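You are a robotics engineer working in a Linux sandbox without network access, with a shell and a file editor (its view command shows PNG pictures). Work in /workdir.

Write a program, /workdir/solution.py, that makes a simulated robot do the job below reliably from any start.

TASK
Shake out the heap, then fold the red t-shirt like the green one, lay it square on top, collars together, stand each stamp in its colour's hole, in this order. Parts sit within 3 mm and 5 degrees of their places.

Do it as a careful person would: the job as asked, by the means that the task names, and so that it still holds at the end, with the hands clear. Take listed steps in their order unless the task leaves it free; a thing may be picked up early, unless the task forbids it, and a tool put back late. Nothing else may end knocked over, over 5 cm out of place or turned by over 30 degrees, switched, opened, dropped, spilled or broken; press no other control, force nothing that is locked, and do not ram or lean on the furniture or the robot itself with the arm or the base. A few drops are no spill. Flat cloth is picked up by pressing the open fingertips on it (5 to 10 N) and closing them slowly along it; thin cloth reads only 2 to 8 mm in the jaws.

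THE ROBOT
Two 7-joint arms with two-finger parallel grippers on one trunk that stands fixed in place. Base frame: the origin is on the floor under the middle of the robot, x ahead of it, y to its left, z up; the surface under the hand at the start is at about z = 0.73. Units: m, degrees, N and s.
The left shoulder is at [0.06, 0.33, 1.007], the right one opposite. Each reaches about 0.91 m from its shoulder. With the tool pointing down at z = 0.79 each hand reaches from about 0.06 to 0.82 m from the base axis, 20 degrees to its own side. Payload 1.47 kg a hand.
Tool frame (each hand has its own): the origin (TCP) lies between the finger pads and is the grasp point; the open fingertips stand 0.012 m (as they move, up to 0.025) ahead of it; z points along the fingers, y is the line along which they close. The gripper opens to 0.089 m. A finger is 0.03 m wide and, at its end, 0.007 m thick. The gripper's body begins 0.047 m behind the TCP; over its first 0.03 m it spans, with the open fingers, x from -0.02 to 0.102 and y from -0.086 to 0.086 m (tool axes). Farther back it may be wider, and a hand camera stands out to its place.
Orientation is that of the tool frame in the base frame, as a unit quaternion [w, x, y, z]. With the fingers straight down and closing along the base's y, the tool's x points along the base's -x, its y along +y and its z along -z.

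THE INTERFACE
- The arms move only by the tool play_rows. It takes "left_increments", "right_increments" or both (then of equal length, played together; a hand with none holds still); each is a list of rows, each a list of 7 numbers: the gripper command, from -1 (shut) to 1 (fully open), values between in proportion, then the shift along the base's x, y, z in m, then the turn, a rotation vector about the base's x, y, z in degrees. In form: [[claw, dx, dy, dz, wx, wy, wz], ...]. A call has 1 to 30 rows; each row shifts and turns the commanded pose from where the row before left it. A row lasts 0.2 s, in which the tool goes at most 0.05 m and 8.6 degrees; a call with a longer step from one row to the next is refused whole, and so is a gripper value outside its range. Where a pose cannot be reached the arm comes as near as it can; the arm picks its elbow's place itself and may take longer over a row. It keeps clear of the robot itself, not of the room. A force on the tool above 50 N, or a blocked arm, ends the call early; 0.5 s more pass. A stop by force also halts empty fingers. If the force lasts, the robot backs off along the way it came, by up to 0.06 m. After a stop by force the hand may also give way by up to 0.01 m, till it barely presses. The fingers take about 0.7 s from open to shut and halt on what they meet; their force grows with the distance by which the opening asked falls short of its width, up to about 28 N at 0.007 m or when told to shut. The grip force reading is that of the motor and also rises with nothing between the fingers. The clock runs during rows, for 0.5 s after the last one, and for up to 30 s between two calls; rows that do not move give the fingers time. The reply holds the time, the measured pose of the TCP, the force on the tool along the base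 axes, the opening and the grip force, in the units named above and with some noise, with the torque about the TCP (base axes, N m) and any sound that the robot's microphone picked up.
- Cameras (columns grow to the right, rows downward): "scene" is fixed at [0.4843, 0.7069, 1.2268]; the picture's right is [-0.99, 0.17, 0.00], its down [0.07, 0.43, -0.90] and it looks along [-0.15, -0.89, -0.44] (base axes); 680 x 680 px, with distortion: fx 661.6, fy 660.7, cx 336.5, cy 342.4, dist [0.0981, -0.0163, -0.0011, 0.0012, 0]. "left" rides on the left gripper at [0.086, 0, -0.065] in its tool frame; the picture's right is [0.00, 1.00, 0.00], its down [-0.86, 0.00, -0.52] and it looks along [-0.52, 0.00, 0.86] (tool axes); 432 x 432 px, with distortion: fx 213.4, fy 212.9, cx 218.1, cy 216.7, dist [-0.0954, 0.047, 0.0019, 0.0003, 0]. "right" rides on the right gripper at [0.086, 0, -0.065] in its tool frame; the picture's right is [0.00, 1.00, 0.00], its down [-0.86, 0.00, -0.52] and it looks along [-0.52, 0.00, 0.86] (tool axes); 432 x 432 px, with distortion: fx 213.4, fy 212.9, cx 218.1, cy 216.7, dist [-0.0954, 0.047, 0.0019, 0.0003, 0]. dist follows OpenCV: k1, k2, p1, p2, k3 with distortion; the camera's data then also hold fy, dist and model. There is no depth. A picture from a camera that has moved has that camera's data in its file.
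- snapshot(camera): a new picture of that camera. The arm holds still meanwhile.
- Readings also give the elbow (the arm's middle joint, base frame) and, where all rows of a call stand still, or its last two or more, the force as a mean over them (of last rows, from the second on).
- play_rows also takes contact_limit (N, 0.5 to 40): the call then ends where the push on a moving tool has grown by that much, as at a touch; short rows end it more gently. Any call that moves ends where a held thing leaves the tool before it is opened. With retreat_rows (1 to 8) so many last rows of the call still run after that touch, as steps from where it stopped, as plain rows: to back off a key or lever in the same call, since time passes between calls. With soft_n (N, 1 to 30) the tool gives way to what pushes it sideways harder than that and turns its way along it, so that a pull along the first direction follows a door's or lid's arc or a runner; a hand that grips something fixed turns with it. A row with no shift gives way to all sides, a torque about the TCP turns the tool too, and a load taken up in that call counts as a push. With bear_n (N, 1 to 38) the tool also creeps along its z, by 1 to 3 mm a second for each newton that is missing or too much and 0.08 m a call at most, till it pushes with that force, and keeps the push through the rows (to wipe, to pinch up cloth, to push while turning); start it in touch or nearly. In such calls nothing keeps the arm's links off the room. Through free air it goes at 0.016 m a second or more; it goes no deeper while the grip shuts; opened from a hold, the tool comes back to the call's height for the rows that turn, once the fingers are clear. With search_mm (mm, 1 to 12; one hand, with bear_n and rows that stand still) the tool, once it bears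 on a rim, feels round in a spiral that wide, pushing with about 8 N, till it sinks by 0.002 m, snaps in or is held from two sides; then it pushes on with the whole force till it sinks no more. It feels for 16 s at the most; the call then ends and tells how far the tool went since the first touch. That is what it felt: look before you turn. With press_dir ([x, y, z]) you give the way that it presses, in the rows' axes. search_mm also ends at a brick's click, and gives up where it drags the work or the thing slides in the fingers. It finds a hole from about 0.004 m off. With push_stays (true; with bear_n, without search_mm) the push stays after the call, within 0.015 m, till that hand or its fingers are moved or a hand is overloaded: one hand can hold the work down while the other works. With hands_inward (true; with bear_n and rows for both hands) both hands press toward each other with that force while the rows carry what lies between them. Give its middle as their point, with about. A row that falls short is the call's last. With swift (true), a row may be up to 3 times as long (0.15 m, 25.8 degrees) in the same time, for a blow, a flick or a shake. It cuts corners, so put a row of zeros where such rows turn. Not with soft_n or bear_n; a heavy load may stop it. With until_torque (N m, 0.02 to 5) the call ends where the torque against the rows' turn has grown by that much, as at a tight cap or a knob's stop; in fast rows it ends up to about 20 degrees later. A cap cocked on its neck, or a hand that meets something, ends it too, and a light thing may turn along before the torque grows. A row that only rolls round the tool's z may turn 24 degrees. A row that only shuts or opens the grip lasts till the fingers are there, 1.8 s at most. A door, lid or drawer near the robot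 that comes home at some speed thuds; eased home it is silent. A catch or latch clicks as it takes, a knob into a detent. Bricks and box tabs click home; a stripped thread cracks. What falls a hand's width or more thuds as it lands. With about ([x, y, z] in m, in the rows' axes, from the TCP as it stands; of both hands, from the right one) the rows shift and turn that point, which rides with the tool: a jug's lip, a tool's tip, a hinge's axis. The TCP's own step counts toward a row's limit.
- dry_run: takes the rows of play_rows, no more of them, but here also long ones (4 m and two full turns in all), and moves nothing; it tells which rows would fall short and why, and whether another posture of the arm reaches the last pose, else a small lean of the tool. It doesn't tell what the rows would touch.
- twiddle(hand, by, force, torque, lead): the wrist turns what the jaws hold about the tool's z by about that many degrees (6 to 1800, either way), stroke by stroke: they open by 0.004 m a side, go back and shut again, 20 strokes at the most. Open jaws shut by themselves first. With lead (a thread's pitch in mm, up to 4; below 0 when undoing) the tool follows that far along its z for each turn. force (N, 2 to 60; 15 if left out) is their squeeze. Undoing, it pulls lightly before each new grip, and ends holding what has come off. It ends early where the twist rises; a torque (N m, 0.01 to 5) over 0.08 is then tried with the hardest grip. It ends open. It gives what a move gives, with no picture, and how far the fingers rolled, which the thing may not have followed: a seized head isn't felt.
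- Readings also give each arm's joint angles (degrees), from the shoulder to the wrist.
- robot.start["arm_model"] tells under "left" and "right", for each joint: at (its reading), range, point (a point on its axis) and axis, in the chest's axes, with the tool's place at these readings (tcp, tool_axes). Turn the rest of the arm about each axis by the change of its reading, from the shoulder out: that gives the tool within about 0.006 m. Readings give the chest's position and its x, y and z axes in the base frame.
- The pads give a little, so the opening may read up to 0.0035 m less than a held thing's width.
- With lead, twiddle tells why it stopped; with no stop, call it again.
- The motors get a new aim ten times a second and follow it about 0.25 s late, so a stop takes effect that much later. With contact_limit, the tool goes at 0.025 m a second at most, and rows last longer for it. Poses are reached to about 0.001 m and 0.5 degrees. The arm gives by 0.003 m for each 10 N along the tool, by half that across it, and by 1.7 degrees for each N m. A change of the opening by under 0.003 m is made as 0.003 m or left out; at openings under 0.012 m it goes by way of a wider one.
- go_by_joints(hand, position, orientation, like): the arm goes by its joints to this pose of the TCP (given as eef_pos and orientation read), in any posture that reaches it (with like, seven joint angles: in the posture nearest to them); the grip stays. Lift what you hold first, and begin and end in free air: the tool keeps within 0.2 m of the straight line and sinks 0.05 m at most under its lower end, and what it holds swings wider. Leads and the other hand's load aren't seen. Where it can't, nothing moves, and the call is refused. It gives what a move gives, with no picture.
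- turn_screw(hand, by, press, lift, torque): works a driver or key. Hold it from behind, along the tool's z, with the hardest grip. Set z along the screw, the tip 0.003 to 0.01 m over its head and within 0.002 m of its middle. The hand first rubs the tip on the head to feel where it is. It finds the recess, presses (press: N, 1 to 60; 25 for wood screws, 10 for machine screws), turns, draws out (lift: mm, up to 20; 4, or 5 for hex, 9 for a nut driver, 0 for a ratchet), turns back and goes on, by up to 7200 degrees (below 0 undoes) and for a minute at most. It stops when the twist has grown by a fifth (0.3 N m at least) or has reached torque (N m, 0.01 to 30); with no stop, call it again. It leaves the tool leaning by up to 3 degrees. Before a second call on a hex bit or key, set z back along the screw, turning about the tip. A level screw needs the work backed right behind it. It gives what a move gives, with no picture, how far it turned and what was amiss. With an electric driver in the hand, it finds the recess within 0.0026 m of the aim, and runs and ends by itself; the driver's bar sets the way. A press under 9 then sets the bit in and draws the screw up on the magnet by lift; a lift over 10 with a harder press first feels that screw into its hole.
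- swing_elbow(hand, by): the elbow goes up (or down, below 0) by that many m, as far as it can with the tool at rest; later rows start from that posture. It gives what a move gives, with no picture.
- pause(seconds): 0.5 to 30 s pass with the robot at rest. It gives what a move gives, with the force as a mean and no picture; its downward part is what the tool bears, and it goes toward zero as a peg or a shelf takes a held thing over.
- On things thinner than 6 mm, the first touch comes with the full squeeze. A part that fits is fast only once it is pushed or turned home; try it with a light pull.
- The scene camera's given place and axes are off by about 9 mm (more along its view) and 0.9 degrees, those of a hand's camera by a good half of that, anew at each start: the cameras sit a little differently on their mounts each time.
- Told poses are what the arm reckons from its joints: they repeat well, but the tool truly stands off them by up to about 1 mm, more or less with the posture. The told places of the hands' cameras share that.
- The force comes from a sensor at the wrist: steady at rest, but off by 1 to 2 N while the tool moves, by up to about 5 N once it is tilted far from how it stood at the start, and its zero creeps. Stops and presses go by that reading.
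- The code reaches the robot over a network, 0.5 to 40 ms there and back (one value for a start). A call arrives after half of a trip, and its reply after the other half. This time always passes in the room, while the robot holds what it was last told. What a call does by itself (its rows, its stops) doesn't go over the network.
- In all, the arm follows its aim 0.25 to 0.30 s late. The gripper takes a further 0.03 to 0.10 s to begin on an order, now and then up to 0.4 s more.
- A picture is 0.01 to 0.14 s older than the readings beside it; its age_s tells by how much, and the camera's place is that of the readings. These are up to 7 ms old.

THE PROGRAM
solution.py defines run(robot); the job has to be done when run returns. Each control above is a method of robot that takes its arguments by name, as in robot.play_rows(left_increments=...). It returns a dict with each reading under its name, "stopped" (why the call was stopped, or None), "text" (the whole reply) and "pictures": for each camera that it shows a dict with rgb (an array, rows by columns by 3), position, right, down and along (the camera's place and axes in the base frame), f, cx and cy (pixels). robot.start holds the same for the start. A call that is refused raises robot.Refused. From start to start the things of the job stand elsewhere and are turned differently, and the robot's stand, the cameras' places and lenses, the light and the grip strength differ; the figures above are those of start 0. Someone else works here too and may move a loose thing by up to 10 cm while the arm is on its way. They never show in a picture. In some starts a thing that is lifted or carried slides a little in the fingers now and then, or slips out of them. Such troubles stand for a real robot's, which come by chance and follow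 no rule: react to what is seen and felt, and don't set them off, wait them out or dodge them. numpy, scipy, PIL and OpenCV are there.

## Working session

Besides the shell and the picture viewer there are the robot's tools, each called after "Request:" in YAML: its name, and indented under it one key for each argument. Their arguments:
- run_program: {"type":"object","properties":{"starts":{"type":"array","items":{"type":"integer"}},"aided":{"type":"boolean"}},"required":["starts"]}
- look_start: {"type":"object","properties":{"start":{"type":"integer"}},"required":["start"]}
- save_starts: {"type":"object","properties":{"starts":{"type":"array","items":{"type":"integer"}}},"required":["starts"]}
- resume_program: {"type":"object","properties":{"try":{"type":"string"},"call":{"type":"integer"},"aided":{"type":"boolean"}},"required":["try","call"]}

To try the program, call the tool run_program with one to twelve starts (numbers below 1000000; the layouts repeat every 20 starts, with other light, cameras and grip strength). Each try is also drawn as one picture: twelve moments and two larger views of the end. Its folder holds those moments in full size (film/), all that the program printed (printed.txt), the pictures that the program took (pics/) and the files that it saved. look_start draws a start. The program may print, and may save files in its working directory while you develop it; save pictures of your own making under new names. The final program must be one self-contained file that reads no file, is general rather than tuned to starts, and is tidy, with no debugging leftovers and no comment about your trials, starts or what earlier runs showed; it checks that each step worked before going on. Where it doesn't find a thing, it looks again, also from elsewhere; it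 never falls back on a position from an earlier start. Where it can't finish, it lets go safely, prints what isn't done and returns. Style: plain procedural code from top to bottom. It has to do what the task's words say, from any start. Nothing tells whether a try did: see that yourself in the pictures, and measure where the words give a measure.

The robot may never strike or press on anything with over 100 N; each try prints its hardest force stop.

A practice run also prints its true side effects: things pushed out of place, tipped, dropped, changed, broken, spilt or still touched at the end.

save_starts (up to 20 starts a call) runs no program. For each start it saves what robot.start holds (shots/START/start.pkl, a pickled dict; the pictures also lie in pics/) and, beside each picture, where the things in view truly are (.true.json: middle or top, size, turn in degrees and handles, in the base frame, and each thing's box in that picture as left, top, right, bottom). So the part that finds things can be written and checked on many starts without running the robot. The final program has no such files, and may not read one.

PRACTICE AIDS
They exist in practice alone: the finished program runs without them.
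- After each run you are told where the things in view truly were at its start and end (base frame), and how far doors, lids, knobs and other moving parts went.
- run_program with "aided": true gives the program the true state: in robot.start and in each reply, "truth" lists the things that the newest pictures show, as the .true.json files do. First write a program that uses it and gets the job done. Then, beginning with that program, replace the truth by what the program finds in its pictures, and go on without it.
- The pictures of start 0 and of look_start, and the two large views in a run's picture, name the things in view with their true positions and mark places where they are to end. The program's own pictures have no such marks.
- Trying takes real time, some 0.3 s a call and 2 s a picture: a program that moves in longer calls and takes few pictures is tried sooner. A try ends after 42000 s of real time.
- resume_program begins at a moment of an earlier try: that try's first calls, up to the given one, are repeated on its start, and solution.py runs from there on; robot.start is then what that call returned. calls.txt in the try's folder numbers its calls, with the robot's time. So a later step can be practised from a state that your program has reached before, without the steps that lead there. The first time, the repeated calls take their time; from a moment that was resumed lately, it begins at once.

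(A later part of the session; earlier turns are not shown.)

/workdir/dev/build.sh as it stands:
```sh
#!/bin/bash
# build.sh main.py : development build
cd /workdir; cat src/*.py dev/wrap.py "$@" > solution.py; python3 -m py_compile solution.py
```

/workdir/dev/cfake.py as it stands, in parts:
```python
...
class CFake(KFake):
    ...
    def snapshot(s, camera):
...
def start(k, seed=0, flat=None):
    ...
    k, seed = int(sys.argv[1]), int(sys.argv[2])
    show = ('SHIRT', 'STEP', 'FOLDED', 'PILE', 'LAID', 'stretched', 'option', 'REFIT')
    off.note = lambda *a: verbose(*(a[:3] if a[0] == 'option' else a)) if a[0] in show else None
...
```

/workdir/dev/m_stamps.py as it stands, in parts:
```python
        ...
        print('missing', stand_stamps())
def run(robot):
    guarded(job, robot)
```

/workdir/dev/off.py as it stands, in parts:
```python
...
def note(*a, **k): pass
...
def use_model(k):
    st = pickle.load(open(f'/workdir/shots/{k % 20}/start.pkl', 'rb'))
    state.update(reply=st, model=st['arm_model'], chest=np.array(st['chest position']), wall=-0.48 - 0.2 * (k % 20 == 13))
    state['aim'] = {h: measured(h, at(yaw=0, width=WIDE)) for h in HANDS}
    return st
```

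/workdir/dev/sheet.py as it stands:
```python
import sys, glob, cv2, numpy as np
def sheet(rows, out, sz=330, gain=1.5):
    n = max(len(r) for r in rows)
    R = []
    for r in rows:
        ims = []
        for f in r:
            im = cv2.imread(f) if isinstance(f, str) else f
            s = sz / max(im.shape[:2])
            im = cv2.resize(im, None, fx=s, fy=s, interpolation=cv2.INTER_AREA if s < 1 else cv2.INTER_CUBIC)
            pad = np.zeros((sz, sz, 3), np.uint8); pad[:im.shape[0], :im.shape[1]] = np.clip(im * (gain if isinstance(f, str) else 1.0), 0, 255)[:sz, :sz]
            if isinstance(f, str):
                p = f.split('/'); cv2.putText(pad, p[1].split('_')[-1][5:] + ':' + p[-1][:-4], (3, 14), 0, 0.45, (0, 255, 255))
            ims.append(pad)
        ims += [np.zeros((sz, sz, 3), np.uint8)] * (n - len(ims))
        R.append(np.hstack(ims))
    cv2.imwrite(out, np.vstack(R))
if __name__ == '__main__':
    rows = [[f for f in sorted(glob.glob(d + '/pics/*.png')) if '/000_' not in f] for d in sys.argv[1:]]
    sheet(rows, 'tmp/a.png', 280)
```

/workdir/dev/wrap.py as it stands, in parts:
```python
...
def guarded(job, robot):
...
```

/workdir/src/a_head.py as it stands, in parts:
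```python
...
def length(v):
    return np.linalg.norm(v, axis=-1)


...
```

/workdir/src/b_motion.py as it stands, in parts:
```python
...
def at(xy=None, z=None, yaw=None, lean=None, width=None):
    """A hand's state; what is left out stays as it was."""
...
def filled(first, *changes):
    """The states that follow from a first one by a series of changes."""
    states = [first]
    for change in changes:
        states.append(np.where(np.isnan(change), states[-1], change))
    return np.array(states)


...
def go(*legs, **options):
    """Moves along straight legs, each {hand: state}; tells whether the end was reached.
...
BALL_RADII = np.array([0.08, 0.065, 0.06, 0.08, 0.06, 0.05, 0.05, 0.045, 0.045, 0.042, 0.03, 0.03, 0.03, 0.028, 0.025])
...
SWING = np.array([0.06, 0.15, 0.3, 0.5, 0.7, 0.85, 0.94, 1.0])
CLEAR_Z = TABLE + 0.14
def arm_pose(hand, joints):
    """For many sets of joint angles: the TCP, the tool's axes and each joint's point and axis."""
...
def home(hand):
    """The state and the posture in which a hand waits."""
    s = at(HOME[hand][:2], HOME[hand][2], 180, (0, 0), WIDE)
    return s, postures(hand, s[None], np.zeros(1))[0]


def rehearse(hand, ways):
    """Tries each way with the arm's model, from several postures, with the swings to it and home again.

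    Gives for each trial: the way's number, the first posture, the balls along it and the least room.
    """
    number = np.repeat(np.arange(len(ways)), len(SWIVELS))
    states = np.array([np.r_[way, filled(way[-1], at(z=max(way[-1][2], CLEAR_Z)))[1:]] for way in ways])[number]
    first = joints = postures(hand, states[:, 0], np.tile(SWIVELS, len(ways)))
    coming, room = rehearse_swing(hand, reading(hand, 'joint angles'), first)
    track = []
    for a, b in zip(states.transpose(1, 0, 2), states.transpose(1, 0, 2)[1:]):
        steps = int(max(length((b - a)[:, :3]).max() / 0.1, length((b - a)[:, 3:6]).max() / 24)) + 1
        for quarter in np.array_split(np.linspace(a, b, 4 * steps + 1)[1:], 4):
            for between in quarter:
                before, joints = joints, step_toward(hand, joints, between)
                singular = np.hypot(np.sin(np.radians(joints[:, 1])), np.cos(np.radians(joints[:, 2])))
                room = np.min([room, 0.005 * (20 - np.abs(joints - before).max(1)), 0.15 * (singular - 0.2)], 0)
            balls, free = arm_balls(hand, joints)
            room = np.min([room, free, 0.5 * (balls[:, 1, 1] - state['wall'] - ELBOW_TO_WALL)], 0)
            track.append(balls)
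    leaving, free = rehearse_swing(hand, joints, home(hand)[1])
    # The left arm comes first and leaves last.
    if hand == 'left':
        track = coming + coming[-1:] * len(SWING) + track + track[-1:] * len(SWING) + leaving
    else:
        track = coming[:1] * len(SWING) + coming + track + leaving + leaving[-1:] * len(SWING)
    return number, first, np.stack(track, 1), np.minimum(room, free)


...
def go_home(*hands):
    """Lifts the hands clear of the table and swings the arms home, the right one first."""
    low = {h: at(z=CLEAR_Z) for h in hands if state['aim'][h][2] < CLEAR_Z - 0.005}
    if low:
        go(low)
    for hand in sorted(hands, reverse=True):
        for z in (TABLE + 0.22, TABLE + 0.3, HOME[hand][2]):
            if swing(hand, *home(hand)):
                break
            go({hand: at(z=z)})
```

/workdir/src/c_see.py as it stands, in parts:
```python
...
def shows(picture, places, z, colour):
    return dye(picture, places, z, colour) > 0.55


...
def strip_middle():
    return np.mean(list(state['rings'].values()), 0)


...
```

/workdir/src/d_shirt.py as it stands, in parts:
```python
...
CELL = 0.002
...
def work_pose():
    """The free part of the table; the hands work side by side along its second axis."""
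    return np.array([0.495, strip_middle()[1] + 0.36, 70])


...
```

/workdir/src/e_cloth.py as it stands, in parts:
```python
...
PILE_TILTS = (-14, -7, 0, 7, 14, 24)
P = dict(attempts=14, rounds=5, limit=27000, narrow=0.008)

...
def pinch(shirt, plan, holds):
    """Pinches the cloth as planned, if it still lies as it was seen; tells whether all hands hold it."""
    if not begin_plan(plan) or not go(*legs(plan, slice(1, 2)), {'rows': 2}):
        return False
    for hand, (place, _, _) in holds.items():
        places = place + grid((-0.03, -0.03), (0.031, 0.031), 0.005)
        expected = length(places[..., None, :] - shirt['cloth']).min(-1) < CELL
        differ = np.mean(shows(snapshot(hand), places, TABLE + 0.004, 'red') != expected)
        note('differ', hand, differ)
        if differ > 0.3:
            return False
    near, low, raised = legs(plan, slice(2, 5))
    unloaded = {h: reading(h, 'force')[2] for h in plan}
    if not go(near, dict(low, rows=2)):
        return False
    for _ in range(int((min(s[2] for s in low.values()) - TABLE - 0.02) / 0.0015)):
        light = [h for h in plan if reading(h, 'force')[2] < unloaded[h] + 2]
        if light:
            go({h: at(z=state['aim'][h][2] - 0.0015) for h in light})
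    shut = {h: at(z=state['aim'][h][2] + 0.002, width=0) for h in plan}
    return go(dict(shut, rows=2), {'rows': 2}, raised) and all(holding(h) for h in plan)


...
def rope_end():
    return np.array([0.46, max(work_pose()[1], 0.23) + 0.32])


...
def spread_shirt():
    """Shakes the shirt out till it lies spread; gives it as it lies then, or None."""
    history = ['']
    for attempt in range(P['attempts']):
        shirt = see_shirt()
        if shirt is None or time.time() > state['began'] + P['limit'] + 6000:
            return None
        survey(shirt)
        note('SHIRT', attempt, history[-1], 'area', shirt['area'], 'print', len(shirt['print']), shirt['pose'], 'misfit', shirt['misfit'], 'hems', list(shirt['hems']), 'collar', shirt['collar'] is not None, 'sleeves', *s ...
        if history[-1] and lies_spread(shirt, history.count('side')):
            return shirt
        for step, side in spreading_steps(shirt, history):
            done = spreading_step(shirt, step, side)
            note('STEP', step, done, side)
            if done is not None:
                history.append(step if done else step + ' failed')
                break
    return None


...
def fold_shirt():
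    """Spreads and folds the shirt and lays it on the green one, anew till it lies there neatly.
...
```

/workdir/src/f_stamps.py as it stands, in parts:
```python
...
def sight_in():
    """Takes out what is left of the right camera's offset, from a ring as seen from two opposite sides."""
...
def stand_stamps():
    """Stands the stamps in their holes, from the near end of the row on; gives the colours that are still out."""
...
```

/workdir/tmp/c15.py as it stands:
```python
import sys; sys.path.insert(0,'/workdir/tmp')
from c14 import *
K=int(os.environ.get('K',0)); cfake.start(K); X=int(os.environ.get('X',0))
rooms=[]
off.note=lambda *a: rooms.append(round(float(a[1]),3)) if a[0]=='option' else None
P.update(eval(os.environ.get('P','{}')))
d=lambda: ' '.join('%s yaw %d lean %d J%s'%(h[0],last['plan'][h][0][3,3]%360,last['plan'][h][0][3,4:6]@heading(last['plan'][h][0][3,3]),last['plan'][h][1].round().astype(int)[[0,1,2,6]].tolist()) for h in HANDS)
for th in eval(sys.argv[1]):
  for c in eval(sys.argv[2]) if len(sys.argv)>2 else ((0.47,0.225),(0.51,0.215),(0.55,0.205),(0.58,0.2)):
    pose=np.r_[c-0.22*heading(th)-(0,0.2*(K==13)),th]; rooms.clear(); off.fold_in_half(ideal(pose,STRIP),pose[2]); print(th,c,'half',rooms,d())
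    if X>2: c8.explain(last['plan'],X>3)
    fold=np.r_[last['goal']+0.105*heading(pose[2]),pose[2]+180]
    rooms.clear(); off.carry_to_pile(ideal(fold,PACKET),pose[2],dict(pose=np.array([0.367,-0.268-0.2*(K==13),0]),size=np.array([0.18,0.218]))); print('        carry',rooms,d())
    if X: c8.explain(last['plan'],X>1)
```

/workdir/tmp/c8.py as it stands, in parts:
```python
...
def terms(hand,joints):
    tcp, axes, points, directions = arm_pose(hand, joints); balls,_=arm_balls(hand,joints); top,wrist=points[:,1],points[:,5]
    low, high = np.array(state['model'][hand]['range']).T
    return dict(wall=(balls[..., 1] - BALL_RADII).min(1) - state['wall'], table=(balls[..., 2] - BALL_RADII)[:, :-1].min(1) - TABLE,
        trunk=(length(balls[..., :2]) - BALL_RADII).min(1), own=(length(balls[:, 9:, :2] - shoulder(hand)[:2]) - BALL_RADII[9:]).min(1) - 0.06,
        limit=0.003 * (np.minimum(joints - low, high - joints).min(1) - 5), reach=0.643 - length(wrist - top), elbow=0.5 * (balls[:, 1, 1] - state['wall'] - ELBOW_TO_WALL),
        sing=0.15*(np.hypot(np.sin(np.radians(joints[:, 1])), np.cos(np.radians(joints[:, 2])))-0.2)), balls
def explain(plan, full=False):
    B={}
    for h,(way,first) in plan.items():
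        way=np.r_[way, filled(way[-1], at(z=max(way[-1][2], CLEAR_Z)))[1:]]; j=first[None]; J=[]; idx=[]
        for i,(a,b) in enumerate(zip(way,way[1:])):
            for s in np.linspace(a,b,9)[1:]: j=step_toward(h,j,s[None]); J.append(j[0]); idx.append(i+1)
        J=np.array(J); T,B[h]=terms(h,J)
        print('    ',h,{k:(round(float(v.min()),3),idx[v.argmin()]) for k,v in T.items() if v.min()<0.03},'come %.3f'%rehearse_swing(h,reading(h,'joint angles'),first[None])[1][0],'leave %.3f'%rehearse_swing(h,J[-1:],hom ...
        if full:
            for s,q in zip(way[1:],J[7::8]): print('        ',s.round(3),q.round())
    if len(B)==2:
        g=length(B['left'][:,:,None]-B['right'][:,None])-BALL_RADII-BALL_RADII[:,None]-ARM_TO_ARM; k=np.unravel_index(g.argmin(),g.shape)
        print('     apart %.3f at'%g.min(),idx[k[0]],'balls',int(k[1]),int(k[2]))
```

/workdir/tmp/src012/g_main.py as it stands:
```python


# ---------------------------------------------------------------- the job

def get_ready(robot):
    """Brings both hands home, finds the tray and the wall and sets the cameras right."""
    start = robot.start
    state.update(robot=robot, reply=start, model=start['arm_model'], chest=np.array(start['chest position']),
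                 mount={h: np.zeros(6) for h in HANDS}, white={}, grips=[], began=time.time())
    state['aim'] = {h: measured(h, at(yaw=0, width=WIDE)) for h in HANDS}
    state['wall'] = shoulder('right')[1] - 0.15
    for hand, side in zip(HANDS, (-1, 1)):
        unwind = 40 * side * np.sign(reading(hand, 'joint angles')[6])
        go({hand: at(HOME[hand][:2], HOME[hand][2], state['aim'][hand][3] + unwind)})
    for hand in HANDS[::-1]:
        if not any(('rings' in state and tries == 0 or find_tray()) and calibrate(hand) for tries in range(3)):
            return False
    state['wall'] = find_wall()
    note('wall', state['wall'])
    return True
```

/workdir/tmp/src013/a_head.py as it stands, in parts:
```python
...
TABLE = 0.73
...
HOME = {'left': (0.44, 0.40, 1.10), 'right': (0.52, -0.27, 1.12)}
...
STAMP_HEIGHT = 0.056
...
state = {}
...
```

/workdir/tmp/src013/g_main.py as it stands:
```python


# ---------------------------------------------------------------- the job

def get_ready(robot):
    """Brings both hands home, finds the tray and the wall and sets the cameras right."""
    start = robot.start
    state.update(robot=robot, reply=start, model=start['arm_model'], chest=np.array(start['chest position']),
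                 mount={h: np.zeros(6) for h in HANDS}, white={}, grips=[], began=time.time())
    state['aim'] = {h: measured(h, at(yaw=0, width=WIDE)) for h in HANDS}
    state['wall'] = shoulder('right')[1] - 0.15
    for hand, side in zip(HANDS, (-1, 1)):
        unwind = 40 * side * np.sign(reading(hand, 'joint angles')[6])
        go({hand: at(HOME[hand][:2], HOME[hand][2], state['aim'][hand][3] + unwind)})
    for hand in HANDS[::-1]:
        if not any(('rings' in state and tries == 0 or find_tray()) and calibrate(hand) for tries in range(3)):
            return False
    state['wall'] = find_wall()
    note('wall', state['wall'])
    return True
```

```bash
cd /workdir; cat >> tmp/c8.py <<'E'
def swing_terms(hand,start,end):
    J=start+(end-start)*SWING[:,None]; T,balls=terms(hand,J); tips=balls[:,-1]; first=arm_pose(hand,start[None])[0][0]
    T.update(astray=0.2-length(tips-first-(tips[-1]-first)*SWING[:,None]),height=(balls[...,2]-BALL_RADII).min(1)-TABLE-STAMP_HEIGHT,sink=0.045-(min(first[2],tips[-1,2])-tips[:,2]))
    return {k:(round(float(v.min()),3),int(v.argmin())) for k,v in T.items() if v.min()<0.03 and k not in ('sing','elbow')}
E
sed -i "s/'leave %.3f'%rehearse_swing(h,J\[-1:\],home(h)\[1\])\[1\]\[0\])/'leave %.3f'%rehearse_swing(h,J[-1:],home(h)[1])[1][0],swing_terms(h,J[-1],home(h)[1]))/" tmp/c8.py
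K=13 X=1 OMP_NUM_THREADS=1 python3 tmp/c15.py "(240,246,252)" "((0.51,0.215),)"; X=1 OMP_NUM_THREADS=1 python3 tmp/c15.py "(240,252)" "((0.51,0.215),)"; python3 - <<'E'
import sys; sys.path.insert(0,'/workdir/dev')
from off import *
use_model(0); print(state['model']['left']['range'], home('left'), home('right'))
E
```

```text
240 (0.51, 0.215) half [0.003, -0.07] l yaw 166 lean -23 J[61, 9, 0, 73] r yaw 166 lean 0 J[19, 0, 0, 33]
        carry [-0.008] l yaw 314 lean 14 J[36, 0, 0, 166] r yaw 150 lean 0 J[10, 31, 26, 70]
     left {'limit': (0.013, 1)} come 0.013 leave -0.008 {'astray': (-0.008, 3)}
     right {'wall': (0.025, 14)} come 0.045 leave 0.034 {'wall': (0.025, 0)}
     apart 0.024 at 8 balls 13 13
246 (0.51, 0.215) half [0.003, -0.062] l yaw 172 lean -23 J[62, 14, 0, 78] r yaw 172 lean 0 J[17, 4, 0, 26]
        carry [-0.017] l yaw 320 lean 13 J[37, 1, 0, 176] r yaw 156 lean 0 J[11, 32, 26, 65]
     left {'limit': (-0.017, 5)} come -0.017 leave -0.008 {'astray': (-0.008, 3)}
     right {'wall': (0.025, 18)} come 0.045 leave 0.034 {'wall': (0.024, 0)}
     apart 0.023 at 8 balls 13 13
252 (0.51, 0.215) half [0.009, -0.062] l yaw 358 lean 14 J[29, 24, 35, -101] r yaw 162 lean 0 J[-42, 15, 62, 47]
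        carry [-0.02] l yaw 146 lean 0 J[-35, 36, 82, 33] r yaw 326 lean -7 J[12, 36, 23, -111]
     left {} come 0.023 leave 0.012 {'astray': (0.012, 3)}
     right {} come 0.045 leave 0.060 {}
     apart -0.020 at 6 balls 12 12
240 (0.51, 0.215) half [0.023, -0.052] l yaw 322 lean 14 J[115, -57, -70, -130] r yaw 134 lean 14 J[91, 42, -71, 48]
        carry [0.008] l yaw 314 lean 13 J[-27, -42, 66, 132] r yaw 142 lean 14 J[5, 24, 34, 75]
     left {} come 0.045 leave 0.046 {}
     right {'wall': (0.012, 11), 'limit': (0.009, 17), 'elbow': (0.008, 14)} come 0.045 leave 0.024 {'wall': (0.014, 0)}
     apart 0.041 at 8 balls 13 13
252 (0.51, 0.215) half [0.014, -0.052] l yaw 358 lean 14 J[43, -7, 0, -126] r yaw 146 lean 14 J[32, 27, 0, 60]
        carry [0.009] l yaw 326 lean 14 J[-35, -34, 77, 154] r yaw 162 lean 14 J[-6, 37, 49, 62]
     left {} come 0.045 leave 0.047 {}
     right {'wall': (0.013, 18), 'limit': (0.016, 17), 'elbow': (0.009, 7)} come 0.045 leave 0.028 {'wall': (0.019, 0)}
     apart 0.040 at 7 balls 13 13
[[-175.0, 175.0], [-116.0, 118.0], [-175.0, 175.0], [-3.0, 181.0], [-175.0, 175.0], [-95.0, 178.0], [-175.0, 175.0]] (array([  0.44  ,   0.4   ,   1.1   , 180.    ,   0.    ,   0.    ,   0.0888]), array([-10.4458, -17.5076,  -0.    , 112.9683,  -0.0038,  84.5363, -10.4535])) (array([  0.52  ,  -0.27  ,   1.12  , 180.    ,   0.    ,   0.    ,   0.0888]), array([ 7.4298, -1.9045, -0.0001, 93.9629, -0.    , 87.9429,  7.429 ]))
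```

```bash
cd /workdir; python3 - <<'E'
p='src/d_shirt.py'; s=open(p).read()
s=s.replace("return np.array([0.495, strip_middle()[1] + 0.36, 70])","return np.array([0.495, max(strip_middle()[1] + 0.36, 0.23), 70])")
open(p,'w').write(s)
p='src/e_cloth.py'; s=open(p).read()
s=s.replace("return np.array([0.46, max(work_pose()[1], 0.23) + 0.32])","return np.array([0.46, work_pose()[1] + 0.32])")
open(p,'w').write(s)
p='src/b_motion.py'; s=open(p).read()
s=s.replace('''def rehearse(hand, ways):''','''def clear_of_work(hand, s):
    """The state near `s` from which a hand can swing home."""
    return np.r_[s[0], np.clip(s[1], HOME[hand][1] - 0.68, HOME[hand][1] + 0.68), max(s[2], CLEAR_Z), s[3:]]


def rehearse(hand, ways):''')
s=s.replace("states = np.array([np.r_[way, filled(way[-1], at(z=max(way[-1][2], CLEAR_Z)))[1:]] for way in ways])[number]","states = np.array([[*way, clear_of_work(hand, way[-1])] for way in ways])[number]")
s=s.replace('''    low = {h: at(z=CLEAR_Z) for h in hands if state['aim'][h][2] < CLEAR_Z - 0.005}
    if low:
        go(low)
''','''    clear = {h: clear_of_work(h, state['aim'][h]) for h in hands}
    if any(length(s - state['aim'][h]) > 0.005 for h, s in clear.items()):
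        go({h: at(z=s[2]) for h, s in clear.items()}, clear)
''')
open(p,'w').write(s)
E
sed -i 's/way=np.r_\[way, filled(way\[-1\], at(z=max(way\[-1\]\[2\], CLEAR_Z)))\[1:\]\]/way=np.r_[way,[clear_of_work(h,way[-1])]]/' tmp/c8.py
sed -i 's/-(0,0.2\*(K==13)),th\]; rooms/,th]; rooms/' tmp/c15.py
K=13 X=1 OMP_NUM_THREADS=1 python3 tmp/c15.py "(238,246,254,260)" "((0.47,0.225),(0.55,0.205))"
```

```text
238 (0.47, 0.225) half [0.039, -0.049] l yaw 328 lean 13 J[111, -62, -63, -119] r yaw 132 lean 14 J[39, 13, 0, 76]
        carry [0.017] l yaw 312 lean 14 J[19, -31, 27, 157] r yaw 132 lean 0 J[-2, 18, 49, 103]
     left {'limit': (0.012, 3)} come 0.038 leave 0.031 {}
     right {'wall': (0.028, 14)} come 0.045 leave 0.038 {'wall': (0.028, 0)}
     apart 0.027 at 8 balls 13 13
238 (0.55, 0.205) half [0.032, -0.054] l yaw 336 lean 14 J[114, -39, -73, -123] r yaw 132 lean 14 J[5, 26, 32, 82]
        carry [0.02] l yaw 312 lean 14 J[35, -12, 0, 161] r yaw 132 lean 0 J[12, 27, 30, 95]
     left {'trunk': (0.022, 17), 'limit': (0.026, 1)} come 0.026 leave 0.036 {}
     right {'wall': (0.028, 14)} come 0.045 leave 0.035 {'wall': (0.026, 0)}
     apart 0.027 at 8 balls 13 13
246 (0.47, 0.225) half [0.034, -0.046] l yaw 352 lean 14 J[46, -19, 0, -130] r yaw 140 lean 13 J[36, 18, 0, 68]
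        carry [0.015] l yaw 320 lean 13 J[-17, -43, 65, 148] r yaw 140 lean 0 J[-3, 18, 47, 92]
     left {} come 0.045 leave 0.013 {'astray': (0.013, 3)}
     right {'wall': (0.028, 14)} come 0.045 leave 0.038 {'wall': (0.028, 0)}
     apart 0.026 at 7 balls 13 13
246 (0.55, 0.205) half [0.016, -0.048] l yaw 328 lean 13 J[121, -35, -79, -134] r yaw 156 lean 0 J[35, 25, 0, 59]
        carry [0.009] l yaw 320 lean 13 J[-43, -34, 79, 141] r yaw 140 lean 0 J[10, 28, 29, 84]
     left {'sing': (0.024, 9)} come 0.045 leave 0.008 {'astray': (0.008, 3)}
     right {'wall': (0.028, 14)} come 0.045 leave 0.035 {'wall': (0.026, 0)}
     apart 0.026 at 7 balls 13 13
254 (0.47, 0.225) half [0.031, -0.048] l yaw 352 lean 14 J[46, -13, 0, -130] r yaw 148 lean 6 J[37, 21, 0, 65]
        carry [0.014] l yaw 327 lean 14 J[-24, -37, 73, 161] r yaw 147 lean 0 J[-1, 20, 42, 81]
     left {'limit': (0.027, 1)} come 0.026 leave 0.012 {'astray': (0.012, 3)}
     right {'wall': (0.028, 14)} come 0.045 leave 0.037 {'wall': (0.028, 0)}
     apart 0.025 at 7 balls 13 13
254 (0.55, 0.205) half [0.003, -0.046] l yaw 0 lean 14 J[41, 0, 0, -127] r yaw 164 lean 0 J[33, 30, 0, 49]
        carry [0.001] l yaw 147 lean -24 J[39, -4, 0, 18] r yaw 147 lean 0 J[11, 31, 26, 74]
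     left {'trunk': (0.028, 17)} come 0.045 leave 0.027 {'astray': (0.027, 3)}
     right {'wall': (0.028, 18)} come 0.045 leave 0.035 {'wall': (0.025, 0)}
     apart 0.001 at 8 balls 12 13
260 (0.47, 0.225) half [0.007, -0.046] l yaw 350 lean 13 J[45, -9, 0, -133] r yaw 170 lean 0 J[12, 26, 31, 58]
        carry [0.002] l yaw 154 lean -24 J[-26, -44, 79, -19] r yaw 170 lean 6 J[6, 25, 33, 51]
     left {'trunk': (0.027, 3)} come 0.045 leave 0.024 {'astray': (0.024, 3)}
     right {'wall': (0.018, 18)} come 0.045 leave 0.029 {'wall': (0.019, 0)}
     apart 0.002 at 7 balls 12 13
260 (0.55, 0.205) half [0.001, -0.032] l yaw 186 lean -24 J[43, 2, 0, 77] r yaw 186 lean 0 J[32, 34, 0, 26]
        carry [0.0] l yaw 154 lean -24 J[40, 0, 0, 31] r yaw 154 lean 0 J[12, 34, 24, 66]
     left {} come 0.045 leave 0.026 {'astray': (0.026, 3)}
     right {'wall': (0.028, 18)} come 0.045 leave 0.034 {'wall': (0.025, 0)}
     apart 0.000 at 8 balls 12 13
```

```bash
cd /workdir; sed -i "s/show = ('SHIRT', 'STEP', 'FOLDED', 'PILE', 'LAID', 'stretched', 'option', 'REFIT')/show = ('SHIRT', 'STEP', 'FOLDED', 'PILE', 'LAID', 'stretched', 'option', 'ROUND')/" dev/cfake.py
(P="dict(rounds=2,attempts=6)" OMP_NUM_THREADS=1 timeout 560 python3 dev/cfake.py 13 2 0.58 0.43 247 > tmp/o2.txt 2>&1 &); P="dict(rounds=2,attempts=6)" OMP_NUM_THREADS=1 timeout 560 python3 dev/cfake.py 0 1 0.58 0.43 247 2>&1 | cut -c1-220; cut -c1-220 tmp/o2.txt
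```

```text
ROUND 0
SHIRT 0  area 0.1498 print 0 [   0.5799    0.4304 -112.8587] misfit 0.0011386672 hems [1, -1] collar True sleeves 0.2439 0.2435
option 0.0363 0.1228
stretched 0.3544
   !! [0.085 0.055 0.203 0.029] ['shake', 'handle', 'hang_and_lay'] [0.6545 0.3437 1.1918] [0.4903 0.0296 1.1912] [[-16.   2.  14.  85.   2.  70.  17.]] [[ 50.   9. -11.  73.   1.  84.  94.]]
STEP side True 1
SHIRT 1 side area 0.1501 print 0 [   0.5718    0.4124 -113.0094] misfit 0.001151061 hems [1, -1] collar True sleeves 0.2448 0.2444
option 0.04 0.1281
STEP fold True
FOLDED 1 [   0.5768    0.4104 -113.2583] 0.00081475754 0.00071234023 [0.0179 0.0178 0.0186 0.0185 0.0174 0.0176 0.0173]
option 0.0233 0.1089
STEP fold True
FOLDED 2 (array([  0.481 ,   0.2134, 247.6004]), array([0.1895, 0.442 ])) [0.0145 0.0118 0.0137 0.0121 0.0145 0.0155 0.0145] 0
option 0.0168 0.0847
option -0.0492 -1.008
   !! [ 0.034 -0.003  0.048  0.   ] ['go_home', 'let_go', 'handle'] [0.413  0.2373 0.87  ] [0.5432 0.178  0.87  ] [[  31.  -21.  -17.  159.  -17.   28. -159.]] [[ 35.  67.  33.  33. -23.  87.  74.]]
STEP half True
FOLDED 3 (array([   0.435 ,    0.1238, -113.9625]), array([0.2049, 0.2165])) 1644
PILE [ 0.3665 -0.268   0.    ] [0.18 0.22]
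option 0.009 0.0726
   !! [ 0.042 -0.004  0.055  0.   ] ['let_go', 'handle', 'carry_to_pile'] [ 0.2453 -0.1951  0.8012] [ 0.2488 -0.3429  0.8007] [[ 29.  31.  41. 118. -22.  28. 156.]] [[-16. -36.   8. 177.  15.  47.  69.]]
STEP pile True
LAID [ 2.33  0.88 23.1   1.24  0.83  0.38 -0.09] [ 0.04   -0.012  -0.002   0.0021] [0.2077 0.215 ] [ 0.0077 -0.0056]
ROUND 1
SHIRT 0  area 0.0433 print 1706 [ 0.4053 -0.4134 88.    ] misfit 1.0 hems [] collar False sleeves 0.0632 0.1613
option -0.0242 -0.9964
option 0.0228 0.0689
STEP tray False 0
SHIRT 1 tray failed area 0.0433 print 1706 [ 0.4053 -0.4134 88.    ] misfit 1.0 hems [] collar False sleeves 0.0632 0.1613
option -0.0242 -0.9964
option 0.0228 0.0689
STEP tray False 0
SHIRT 2 tray failed area 0.0433 print 1706 [ 0.4053 -0.4134 88.    ] misfit 1.0 hems [] collar False sleeves 0.0632 0.1613
option -0.0242 -0.9964
option 0.0228 0.0689
STEP tray False 0
SHIRT 3 tray failed area 0.0433 print 1706 [ 0.4053 -0.4134 88.    ] misfit 1.0 hems [] collar False sleeves 0.0632 0.1613
option -0.0242 -0.9964
option 0.0228 0.0689
STEP tray False 0
SHIRT 4 tray failed area 0.0433 print 1706 [ 0.4053 -0.4134 88.    ] misfit 1.0 hems [] collar False sleeves 0.0632 0.1613
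option -0.0242 -0.9964
option 0.0228 0.0689
STEP tray False 0
SHIRT 5 tray failed area 0.0433 print 1706 [ 0.4053 -0.4134 88.    ] misfit 1.0 hems [] collar False sleeves 0.0632 0.1613
option -0.0242 -0.9964
option 0.0228 0.0689
STEP tray False 0
cloth s 32 robot s 345 real 30 worst [ 0.0051 -0.0041  0.048 ] 0.028851932215698078
ROUND 0
SHIRT 0  area 0.1498 print 0 [   0.5795    0.4305 -112.7964] misfit 0.0012441184 hems [1, -1] collar True sleeves 0.2439 0.2435
option 0.036 0.123
stretched 0.353
   !! [0.086 0.055 0.171 0.03 ] ['shake', 'handle', 'hang_and_lay'] [0.6545 0.3411 1.1918] [0.4907 0.0284 1.1912] [[-16.   2.  14.  85.   2.  70.  19.]] [[ 13.  10.  33.  73.  -8.  84. -81.]]
STEP side True 1
SHIRT 1 side area 0.1499 print 0 [   0.5705    0.413  -112.9567] misfit 0.0012893995 hems [1, -1] collar True sleeves 0.2448 0.2429
option 0.045 0.1282
STEP fold True
FOLDED 1 [   0.577     0.4083 -114.0766] 0.00056868646 0.00081416045 [0.0164 0.0171 0.0162 0.0162 0.0179 0.0178 0.0169]
option 0.0261 0.1125
STEP fold True
FOLDED 2 (array([  0.4807,   0.2149, 247.3801]), array([0.1877, 0.4426])) [0.0116 0.0126 0.0132 0.0124 0.0126 0.0142 0.0132] 0
option 0.0227 0.0883
option -0.0483 -0.9769
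STEP half True
FOLDED 3 (array([  0.4559,   0.1259, 259.8245]), array([0.1895, 0.2088])) 1463
PILE [ 0.3666 -0.468   0.    ] [0.18 0.22]
option 0.0173 0.0607
STEP pile True
LAID [1.67 0.56 3.73 1.6  0.61 0.58 0.03] [ 0.01  -0.006  0.03   0.01 ] [0.2016 0.2401] [ 0.0046 -0.0137]
ROUND 1
SHIRT 0  area 0.0439 print 1629 [  0.0471  -0.5512 368.    ] misfit 1.0 hems [] collar False sleeves 0.0659 0.1614
option -0.0441 -2.0739
option 0.0378 0.0853
STEP tray False 0
SHIRT 1 tray failed area 0.0439 print 1629 [  0.0471  -0.5512 368.    ] misfit 1.0 hems [] collar False sleeves 0.0659 0.1614
option -0.0441 -2.0739
option 0.0378 0.0853
STEP tray False 0
SHIRT 2 tray failed area 0.0439 print 1629 [  0.0471  -0.5512 368.    ] misfit 1.0 hems [] collar False sleeves 0.0659 0.1614
option -0.0441 -2.0739
option 0.0378 0.0853
STEP tray False 0
SHIRT 3 tray failed area 0.0439 print 1629 [  0.0471  -0.5512 368.    ] misfit 1.0 hems [] collar False sleeves 0.0659 0.1614
option -0.0441 -2.0739
option 0.0378 0.0853
STEP tray False 0
SHIRT 4 tray failed area 0.0439 print 1629 [  0.0471  -0.5512 368.    ] misfit 1.0 hems [] collar False sleeves 0.0659 0.1614
option -0.0441 -2.0739
option 0.0378 0.0853
STEP tray False 0
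```

```bash
cd /workdir; python3 - <<'E'
p='src/e_cloth.py'; s=open(p).read()
s=s.replace("""        expected = length(places[..., None, :] - shirt['cloth']).min(-1) < CELL
        differ = np.mean(shows(snapshot(hand), places, TABLE + 0.004, 'red') != expected)
""","""        to_cloth, to_print = (length(places[..., None, :] - shirt[part]).min(-1, initial=1) for part in ('cloth', 'print'))
        differ = np.mean((shows(snapshot(hand), places, TABLE + 0.004, 'red') != (to_cloth < CELL)) & (to_print > 0.015))
""")
s=s.replace("P = dict(attempts=14, rounds=5, limit=27000, narrow=0.008)","P = dict(attempts=14, rounds=5, limit=27000, hard=33000, narrow=0.008)").replace("P['limit'] + 6000","P['hard']")
open(p,'w').write(s)
p='src/g_main.py'; s=open(p).read().rstrip()+'''


def run(robot):
    if not get_ready(robot):
        print('Not done: the tray with its holes was not found, so the shirt and the stamps were left as they are.')
        return
    fault = fold_shirt()
    if fault is None:
        print('Not done: the red t-shirt does not lie folded on the green one, so the stamps were left as they are.')
        return
    missing = stand_stamps()
    if fault > 1.4:
        print('Not done: the red t-shirt lies on the green one, but not neatly.')
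    if missing:
        print('Not done: these stamps are not in their holes:', ', '.join(missing))
    if fault <= 1.4 and not missing:
        print('Done: the red t-shirt lies folded on the green one and the stamps stand in their holes.')
'''
open(p,'w').write(s)
E
cat > dev/m_full.py <<'E'
_run = run
def run(robot):
    P.update(limit=4300, hard=5200)
    guarded(_run, robot)
E
cat > dev/film.py <<'E'
def peek(tag, *cameras):
    for camera in cameras or ('scene',):
        note('PEEK', tag)
        state['robot'].snapshot(camera=camera)
_let_go, _shake, _see, _pile = let_go, shake, see_shirt, see_pile
def let_go(onward):
    peek('held')
    _let_go(onward)
def shake(hands):
    done = _shake(hands)
    peek('hang')
    return done
def truth():
    t = state['robot'].truth.get('red t-shirt')
    note('TRUE', t and {k: v for k, v in t.items() if k not in ('name', 'box')})
def see_shirt():
    shirt = _see()
    note('SEEN', 'shirt'); truth()
    return shirt
def see_pile(tint):
    pile = _pile(tint)
    note('SEEN', tint); truth()
    return pile
E
(P="dict(rounds=2,attempts=3)" OMP_NUM_THREADS=1 timeout 560 python3 dev/cfake.py 13 2 0.58 0.43 247 > tmp/o2.txt 2>&1 &); P="dict(rounds=2,attempts=8)" OMP_NUM_THREADS=1 timeout 560 python3 dev/cfake.py 0 1 0.58 0.43 247 2>&1 | cut -c1-220 | tail -22; cut -c1-220 tmp/o2.txt | tail -12; cat dev/fake.py | head -40; ls tmp/s*.py; head -30 tmp/s15.py
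```

```text
SHIRT 3 rope area 0.035 print 343 [  0.351    0.6796 304.    ] misfit 1.0 hems [] collar False sleeves 0.242 0.0268
option 0.0304 0.1165
stretched 0.3262
STEP diagonal True 0
SHIRT 4 diagonal area 0.0329 print 853 [  0.6431  -0.0042 117.    ] misfit 1.0 hems [] collar False sleeves 0.2317 0.0317
option 0.0378 0.0863
option 0.0368 0.0842
STEP rope True 0
SHIRT 5 rope area 0.0303 print 429 [  0.3324   0.2751 438.    ] misfit 1.0 hems [] collar False sleeves 0.167 -0.0177
option 0.0371 0.0861
STEP rope True 1
SHIRT 6 rope area 0.0302 print 409 [  0.3303   0.2746 441.    ] misfit 1.0 hems [] collar False sleeves 0.1606 -0.0236
option 0.0274 0.0975
stretched 0.3643
STEP diagonal True 0
SHIRT 7 diagonal area 0.0653 print 1600 [  0.287    0.2812 359.    ] misfit 1.0 hems [] collar False sleeves 0.2287 0.1294
option 0.0282 0.1075
option -0.0799 -1.0387
stretched 0.3744
   !! [-0.004  0.041  0.22   0.   ] ['go_home', 'let_go', 'handle'] [0.8144 0.3135 0.87  ] [ 0.6837 -0.0331  0.87  ] [[  5.  68. -13.  31.  13.  74.  29.]] [[ 33.  47. -12.  67.  10.  62.  64.]]
STEP corner True 0
cloth s 109 robot s 557 real 40 worst [-0.0048 -0.0041  0.048 ] 0.028851932215698078
SHIRT 0  area 0.0439 print 1629 [  0.0471  -0.5512 368.    ] misfit 1.0 hems [] collar False sleeves 0.0659 0.1614
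option -0.0441 -2.0739
option 0.0378 0.0853
STEP tray True 0
SHIRT 1 tray area 0.0114 print 241 [  0.6366   0.0329 126.    ] misfit 1.0 hems [] collar False sleeves -0.0547 0.1668
option 0.0387 0.0871
option 0.0396 0.0872
STEP rope True 0
SHIRT 2 rope area 0.0239 print 951 [  0.3258   0.5596 280.    ] misfit 1.0 hems [] collar False sleeves -0.022 0.1678
option 0.039 0.088
STEP rope True 1
cloth s 59 robot s 337 real 24 worst [ 0.0048 -0.0004  0.043 ] 0.029784522914710905
"""Kinematic stand-in for the robot: checks row limits and code paths only."""
import pickle, numpy as np, copy
from scipy.spatial.transform import Rotation as Rot
class Refused(Exception): pass
class Fake:
    Refused = Refused
    def __init__(s, k, pic=None):
        s.start = pickle.load(open(f'/workdir/shots/{k}/start.pkl', 'rb')); s.r = {a: copy.deepcopy(b) for a, b in s.start.items() if a != 'pictures'}; s.pic = pic; s.track = []
    def play_rows(s, left_increments=None, right_increments=None, swift=False, **kw):
        r = s.r = copy.deepcopy(s.r); n = 0
        for h, rows in (('left', left_increments), ('right', right_increments)):
            if not rows: continue
            assert 1 <= len(rows) <= 30; n = len(rows)
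            w, x, y, z = r[h + '_orientation']; R = Rot.from_quat([x, y, z, w]); p = np.array(r[h + '_eef_pos'], float)
            for row in rows:
                f = 3 if swift else 1
                roll = np.linalg.norm(np.cross(row[4:], R.as_matrix()[:, 2])) < 0.5 and np.linalg.norm(row[1:4]) < 1e-3
                assert np.linalg.norm(row[1:4]) <= 0.05 * f and np.linalg.norm(row[4:]) <= (24 if roll and not swift else 8.6 * f) and -1 <= row[0] <= 1, row
                p = p + row[1:4]; R = Rot.from_rotvec(row[4:], degrees=True) * R
            x, y, z, w = R.as_quat(); r[h + '_orientation'] = [w, x, y, z]; r[h + '_eef_pos'] = p.tolist(); r[h + '_width'] = max((rows[-1][0] + 1) * 0.0444, 0.005)
        r['t'] += 0.2 * n + 0.5; r['text'] = ''
        return r
    def swing_elbow(s, **k): return s.r
    def pause(s, **k): return s.r
    def snapshot(s, camera):
        return dict(pictures={camera: s.start['pictures']['left']}, truth=[dict(name='red t-shirt', lies_open=0, own_corners=[[.35, .1, .73], [.5, .25, .73], [.35, .25, .73], [.5, .1, .73]], neck=0, top_z=0)])
tmp/s1.py
tmp/s10.py
tmp/s11.py
tmp/s12.py
tmp/s13.py
tmp/s14.py
tmp/s15.py
tmp/s2.py
tmp/s3.py
tmp/s4.py
tmp/s5.py
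tmp/s6.py
tmp/s7.py
tmp/s8.py
tmp/s9.py
import sys; sys.path.insert(0,'/workdir/dev')
import off
from off import *
import cfake
def take(colour,stamp,ways,costs):
    costs=[c+2e-5*abs(w[-1,3]-w[0,3]) for w,c in zip(ways,costs)]
    t=time.time(); room,plan=best_plan({'right':ways},{'right':costs}); w=plan['right'][0]
    print('  %-6s room %.3f yaw %4.0f -> %4.0f tilt %3.0f'%(colour,room,w[2,3],w[-1,3],w[2,4:6]@heading(w[2,3])),plan['right'][1].round(),'%.1fs'%(time.time()-t),flush=True)
off.take_stamp=take
for k in map(int,sys.argv[1:]):
    cfake.start(k); T={t['name']:t for f in glob.glob(f'shots/{k}/pics/*.true.json') for t in (lambda j:j if isinstance(j,list) else j.get('things',[]))(json.load(open(f)))}
    st={c:np.array(T[c+' peg stamp']['centre'][:2]) for c in COLOURS[::-1] if c+' peg stamp' in T}; print(k)
    for c in list(st):
        p=st.pop(c); obs=np.reshape([q+STAMP_RADIUS*heading(np.arange(0,360,30)) for q in st.values()],(-1,2))
        seat_stamp(c,(p,UP),obs)
```

```bash
cd /workdir; cat > tmp/g1.py <<'E'
import sys; sys.path.insert(0,'/workdir/dev')
import off, cfake
from off import *
for k in map(int,sys.argv[1:]):
    r=cfake.CFake(k,0); state.clear(); L=[]
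    off.note=lambda *a: L.append('%s %.3f'%(a[1][0],a[3])) if a[0]=='look' else L.append(a[0][:3]+' %s'%(round(float(a[2] if a[0]=='calibrate' else a[1]),3)))
    ok=get_ready(r); state['wall']=-0.484+r.dy; sight_in()
    print(k,ok,' | '.join(L),np.min(r.worst,0)[:3].round(3),flush=True)
E
(OMP_NUM_THREADS=1 python3 tmp/s15.py 0 4 11 12 13 14 15 16 17 19 > tmp/o1.txt 2>&1 &); OMP_NUM_THREADS=1 python3 tmp/g1.py 0 4 8 9 13 15 17; sleep 20; awk '/room/{printf "%s/%s ",$3,$9; next}{printf "\n%s: ",$0}' tmp/o1.txt
```

```text
0 True r 0.035 | r 0.035 | r 0.036 | r 0.036 | r 0.036 | r 0.035 | cal 30.0 | l 0.045 | l 0.045 | l 0.045 | l 0.045 | l 0.045 | cal 30.0 | r 0.034 | wal -0.702 | sig 0.024 [0.076 0.018 0.075]
4 True r 0.035 | r 0.035 | r 0.036 | r 0.036 | r 0.036 | r 0.035 | cal 30.0 | l 0.045 | l 0.045 | l 0.045 | l 0.045 | l 0.045 | cal 30.0 | r 0.034 | wal -0.702 | sig 0.024 [0.066 0.036 0.075]
8 True r 0.035 | r 0.035 | r 0.036 | r 0.036 | r 0.036 | r 0.035 | cal 30.0 | l 0.045 | l 0.045 | l 0.045 | l 0.045 | l 0.045 | cal 30.0 | r 0.034 | wal -0.702 | sig 0.024 [0.056 0.036 0.075]
   !! [ 0.075 -0.006  0.31   0.001] ['get_ready', '<module>'] [0.4572 0.0968 1.0264] [ 0.4474 -0.4115  1.0535] [[  27.   -4.    3.  111.    0.   72. -145.]] [[-61. -22.  41. 119.  15.  79. 155.]]
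9 True r 0.035 | r 0.035 | r 0.036 | r 0.036 | r 0.036 | r 0.035 | cal 30.0 | l 0.045 | l 0.045 | l 0.045 | l 0.045 | l 0.045 | cal 30.0 | r 0.034 | wal -0.702 | sig 0.024 [ 0.073 -0.006  0.075]
   !! [ 0.111 -0.138  0.277  0.   ] ['get_ready', '<module>'] [ 0.4533 -0.0422  1.0177] [ 0.3798 -0.5429  1.0961] [[  42.   12.    1.   93.   -0.   74. -133.]] [[-54. -19.  17. 114.   6.  84. 141.]]
13 True r 0.035 | r 0.033 | r 0.036 | r 0.014 | r 0.036 | r 0.015 | cal 30.0 | l 0.045 | l 0.032 | l 0.045 | l 0.045 | l 0.029 | cal 30.0 | r 0.032 | wal -0.902 | sig 0.041 [ 0.053 -0.138  0.042]
15 True r 0.035 | r 0.036 | r 0.036 | r 0.036 | r 0.036 | r 0.035 | cal 30.0 | l 0.045 | l 0.045 | l 0.045 | l 0.045 | l 0.045 | cal 30.0 | r 0.034 | wal -0.702 | sig 0.024 [0.067 0.007 0.075]
17 True r 0.035 | r 0.035 | r 0.036 | r 0.036 | r 0.036 | r 0.035 | cal 30.0 | l 0.045 | l 0.045 | l 0.045 | l 0.045 | l 0.045 | cal 30.0 | r 0.034 | wal -0.702 | sig 0.024 [0.067 0.036 0.075]

0: 0.016/12 0.022/12 0.035/12 0.039/12 0.040/12 0.039/0 
4: 0.018/12 0.024/12 0.033/12 0.038/12 0.040/12 0.040/0 
11: 0.016/12 0.026/12 0.032/12 0.039/12 0.040/12 0.040/0 
12: 0.021/12 0.024/12 0.031/12 0.039/12 0.040/12 0.040/0 
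13: 0.038/24 
```

```bash
cd /workdir; sleep 25; awk '/room/{printf "%s/%s ",$3,$9; next}{printf "\n%s: ",$0}' tmp/o1.txt; dev/build.sh dev/film.py dev/m_full.py && cp -r src tmp/src014 && python3 -m pyflakes solution.py 2>/dev/null | head
```

```text
0: 0.016/12 0.022/12 0.035/12 0.039/12 0.040/12 0.039/0 
4: 0.018/12 0.024/12 0.033/12 0.038/12 0.040/12 0.040/0 
11: 0.016/12 0.026/12 0.032/12 0.039/12 0.040/12 0.040/0 
12: 0.021/12 0.024/12 0.031/12 0.039/12 0.040/12 0.040/0 
13: 0.038/24 0.034/12 0.045/12 0.039/0 0.045/0 0.045/0 
14: 0.031/24 0.024/12 0.032/12 0.039/12 0.040/12 0.040/0 
15: 0.016/12 0.025/12 0.032/12 0.038/12 0.040/12 0.040/0 
16: 0.018/12 0.025/12 0.033/12 0.037/12 0.040/12 0.040/0 
17: 0.018/12 0.024/12 0.034/12 0.032/24 0.040/12 0.040/0 
```

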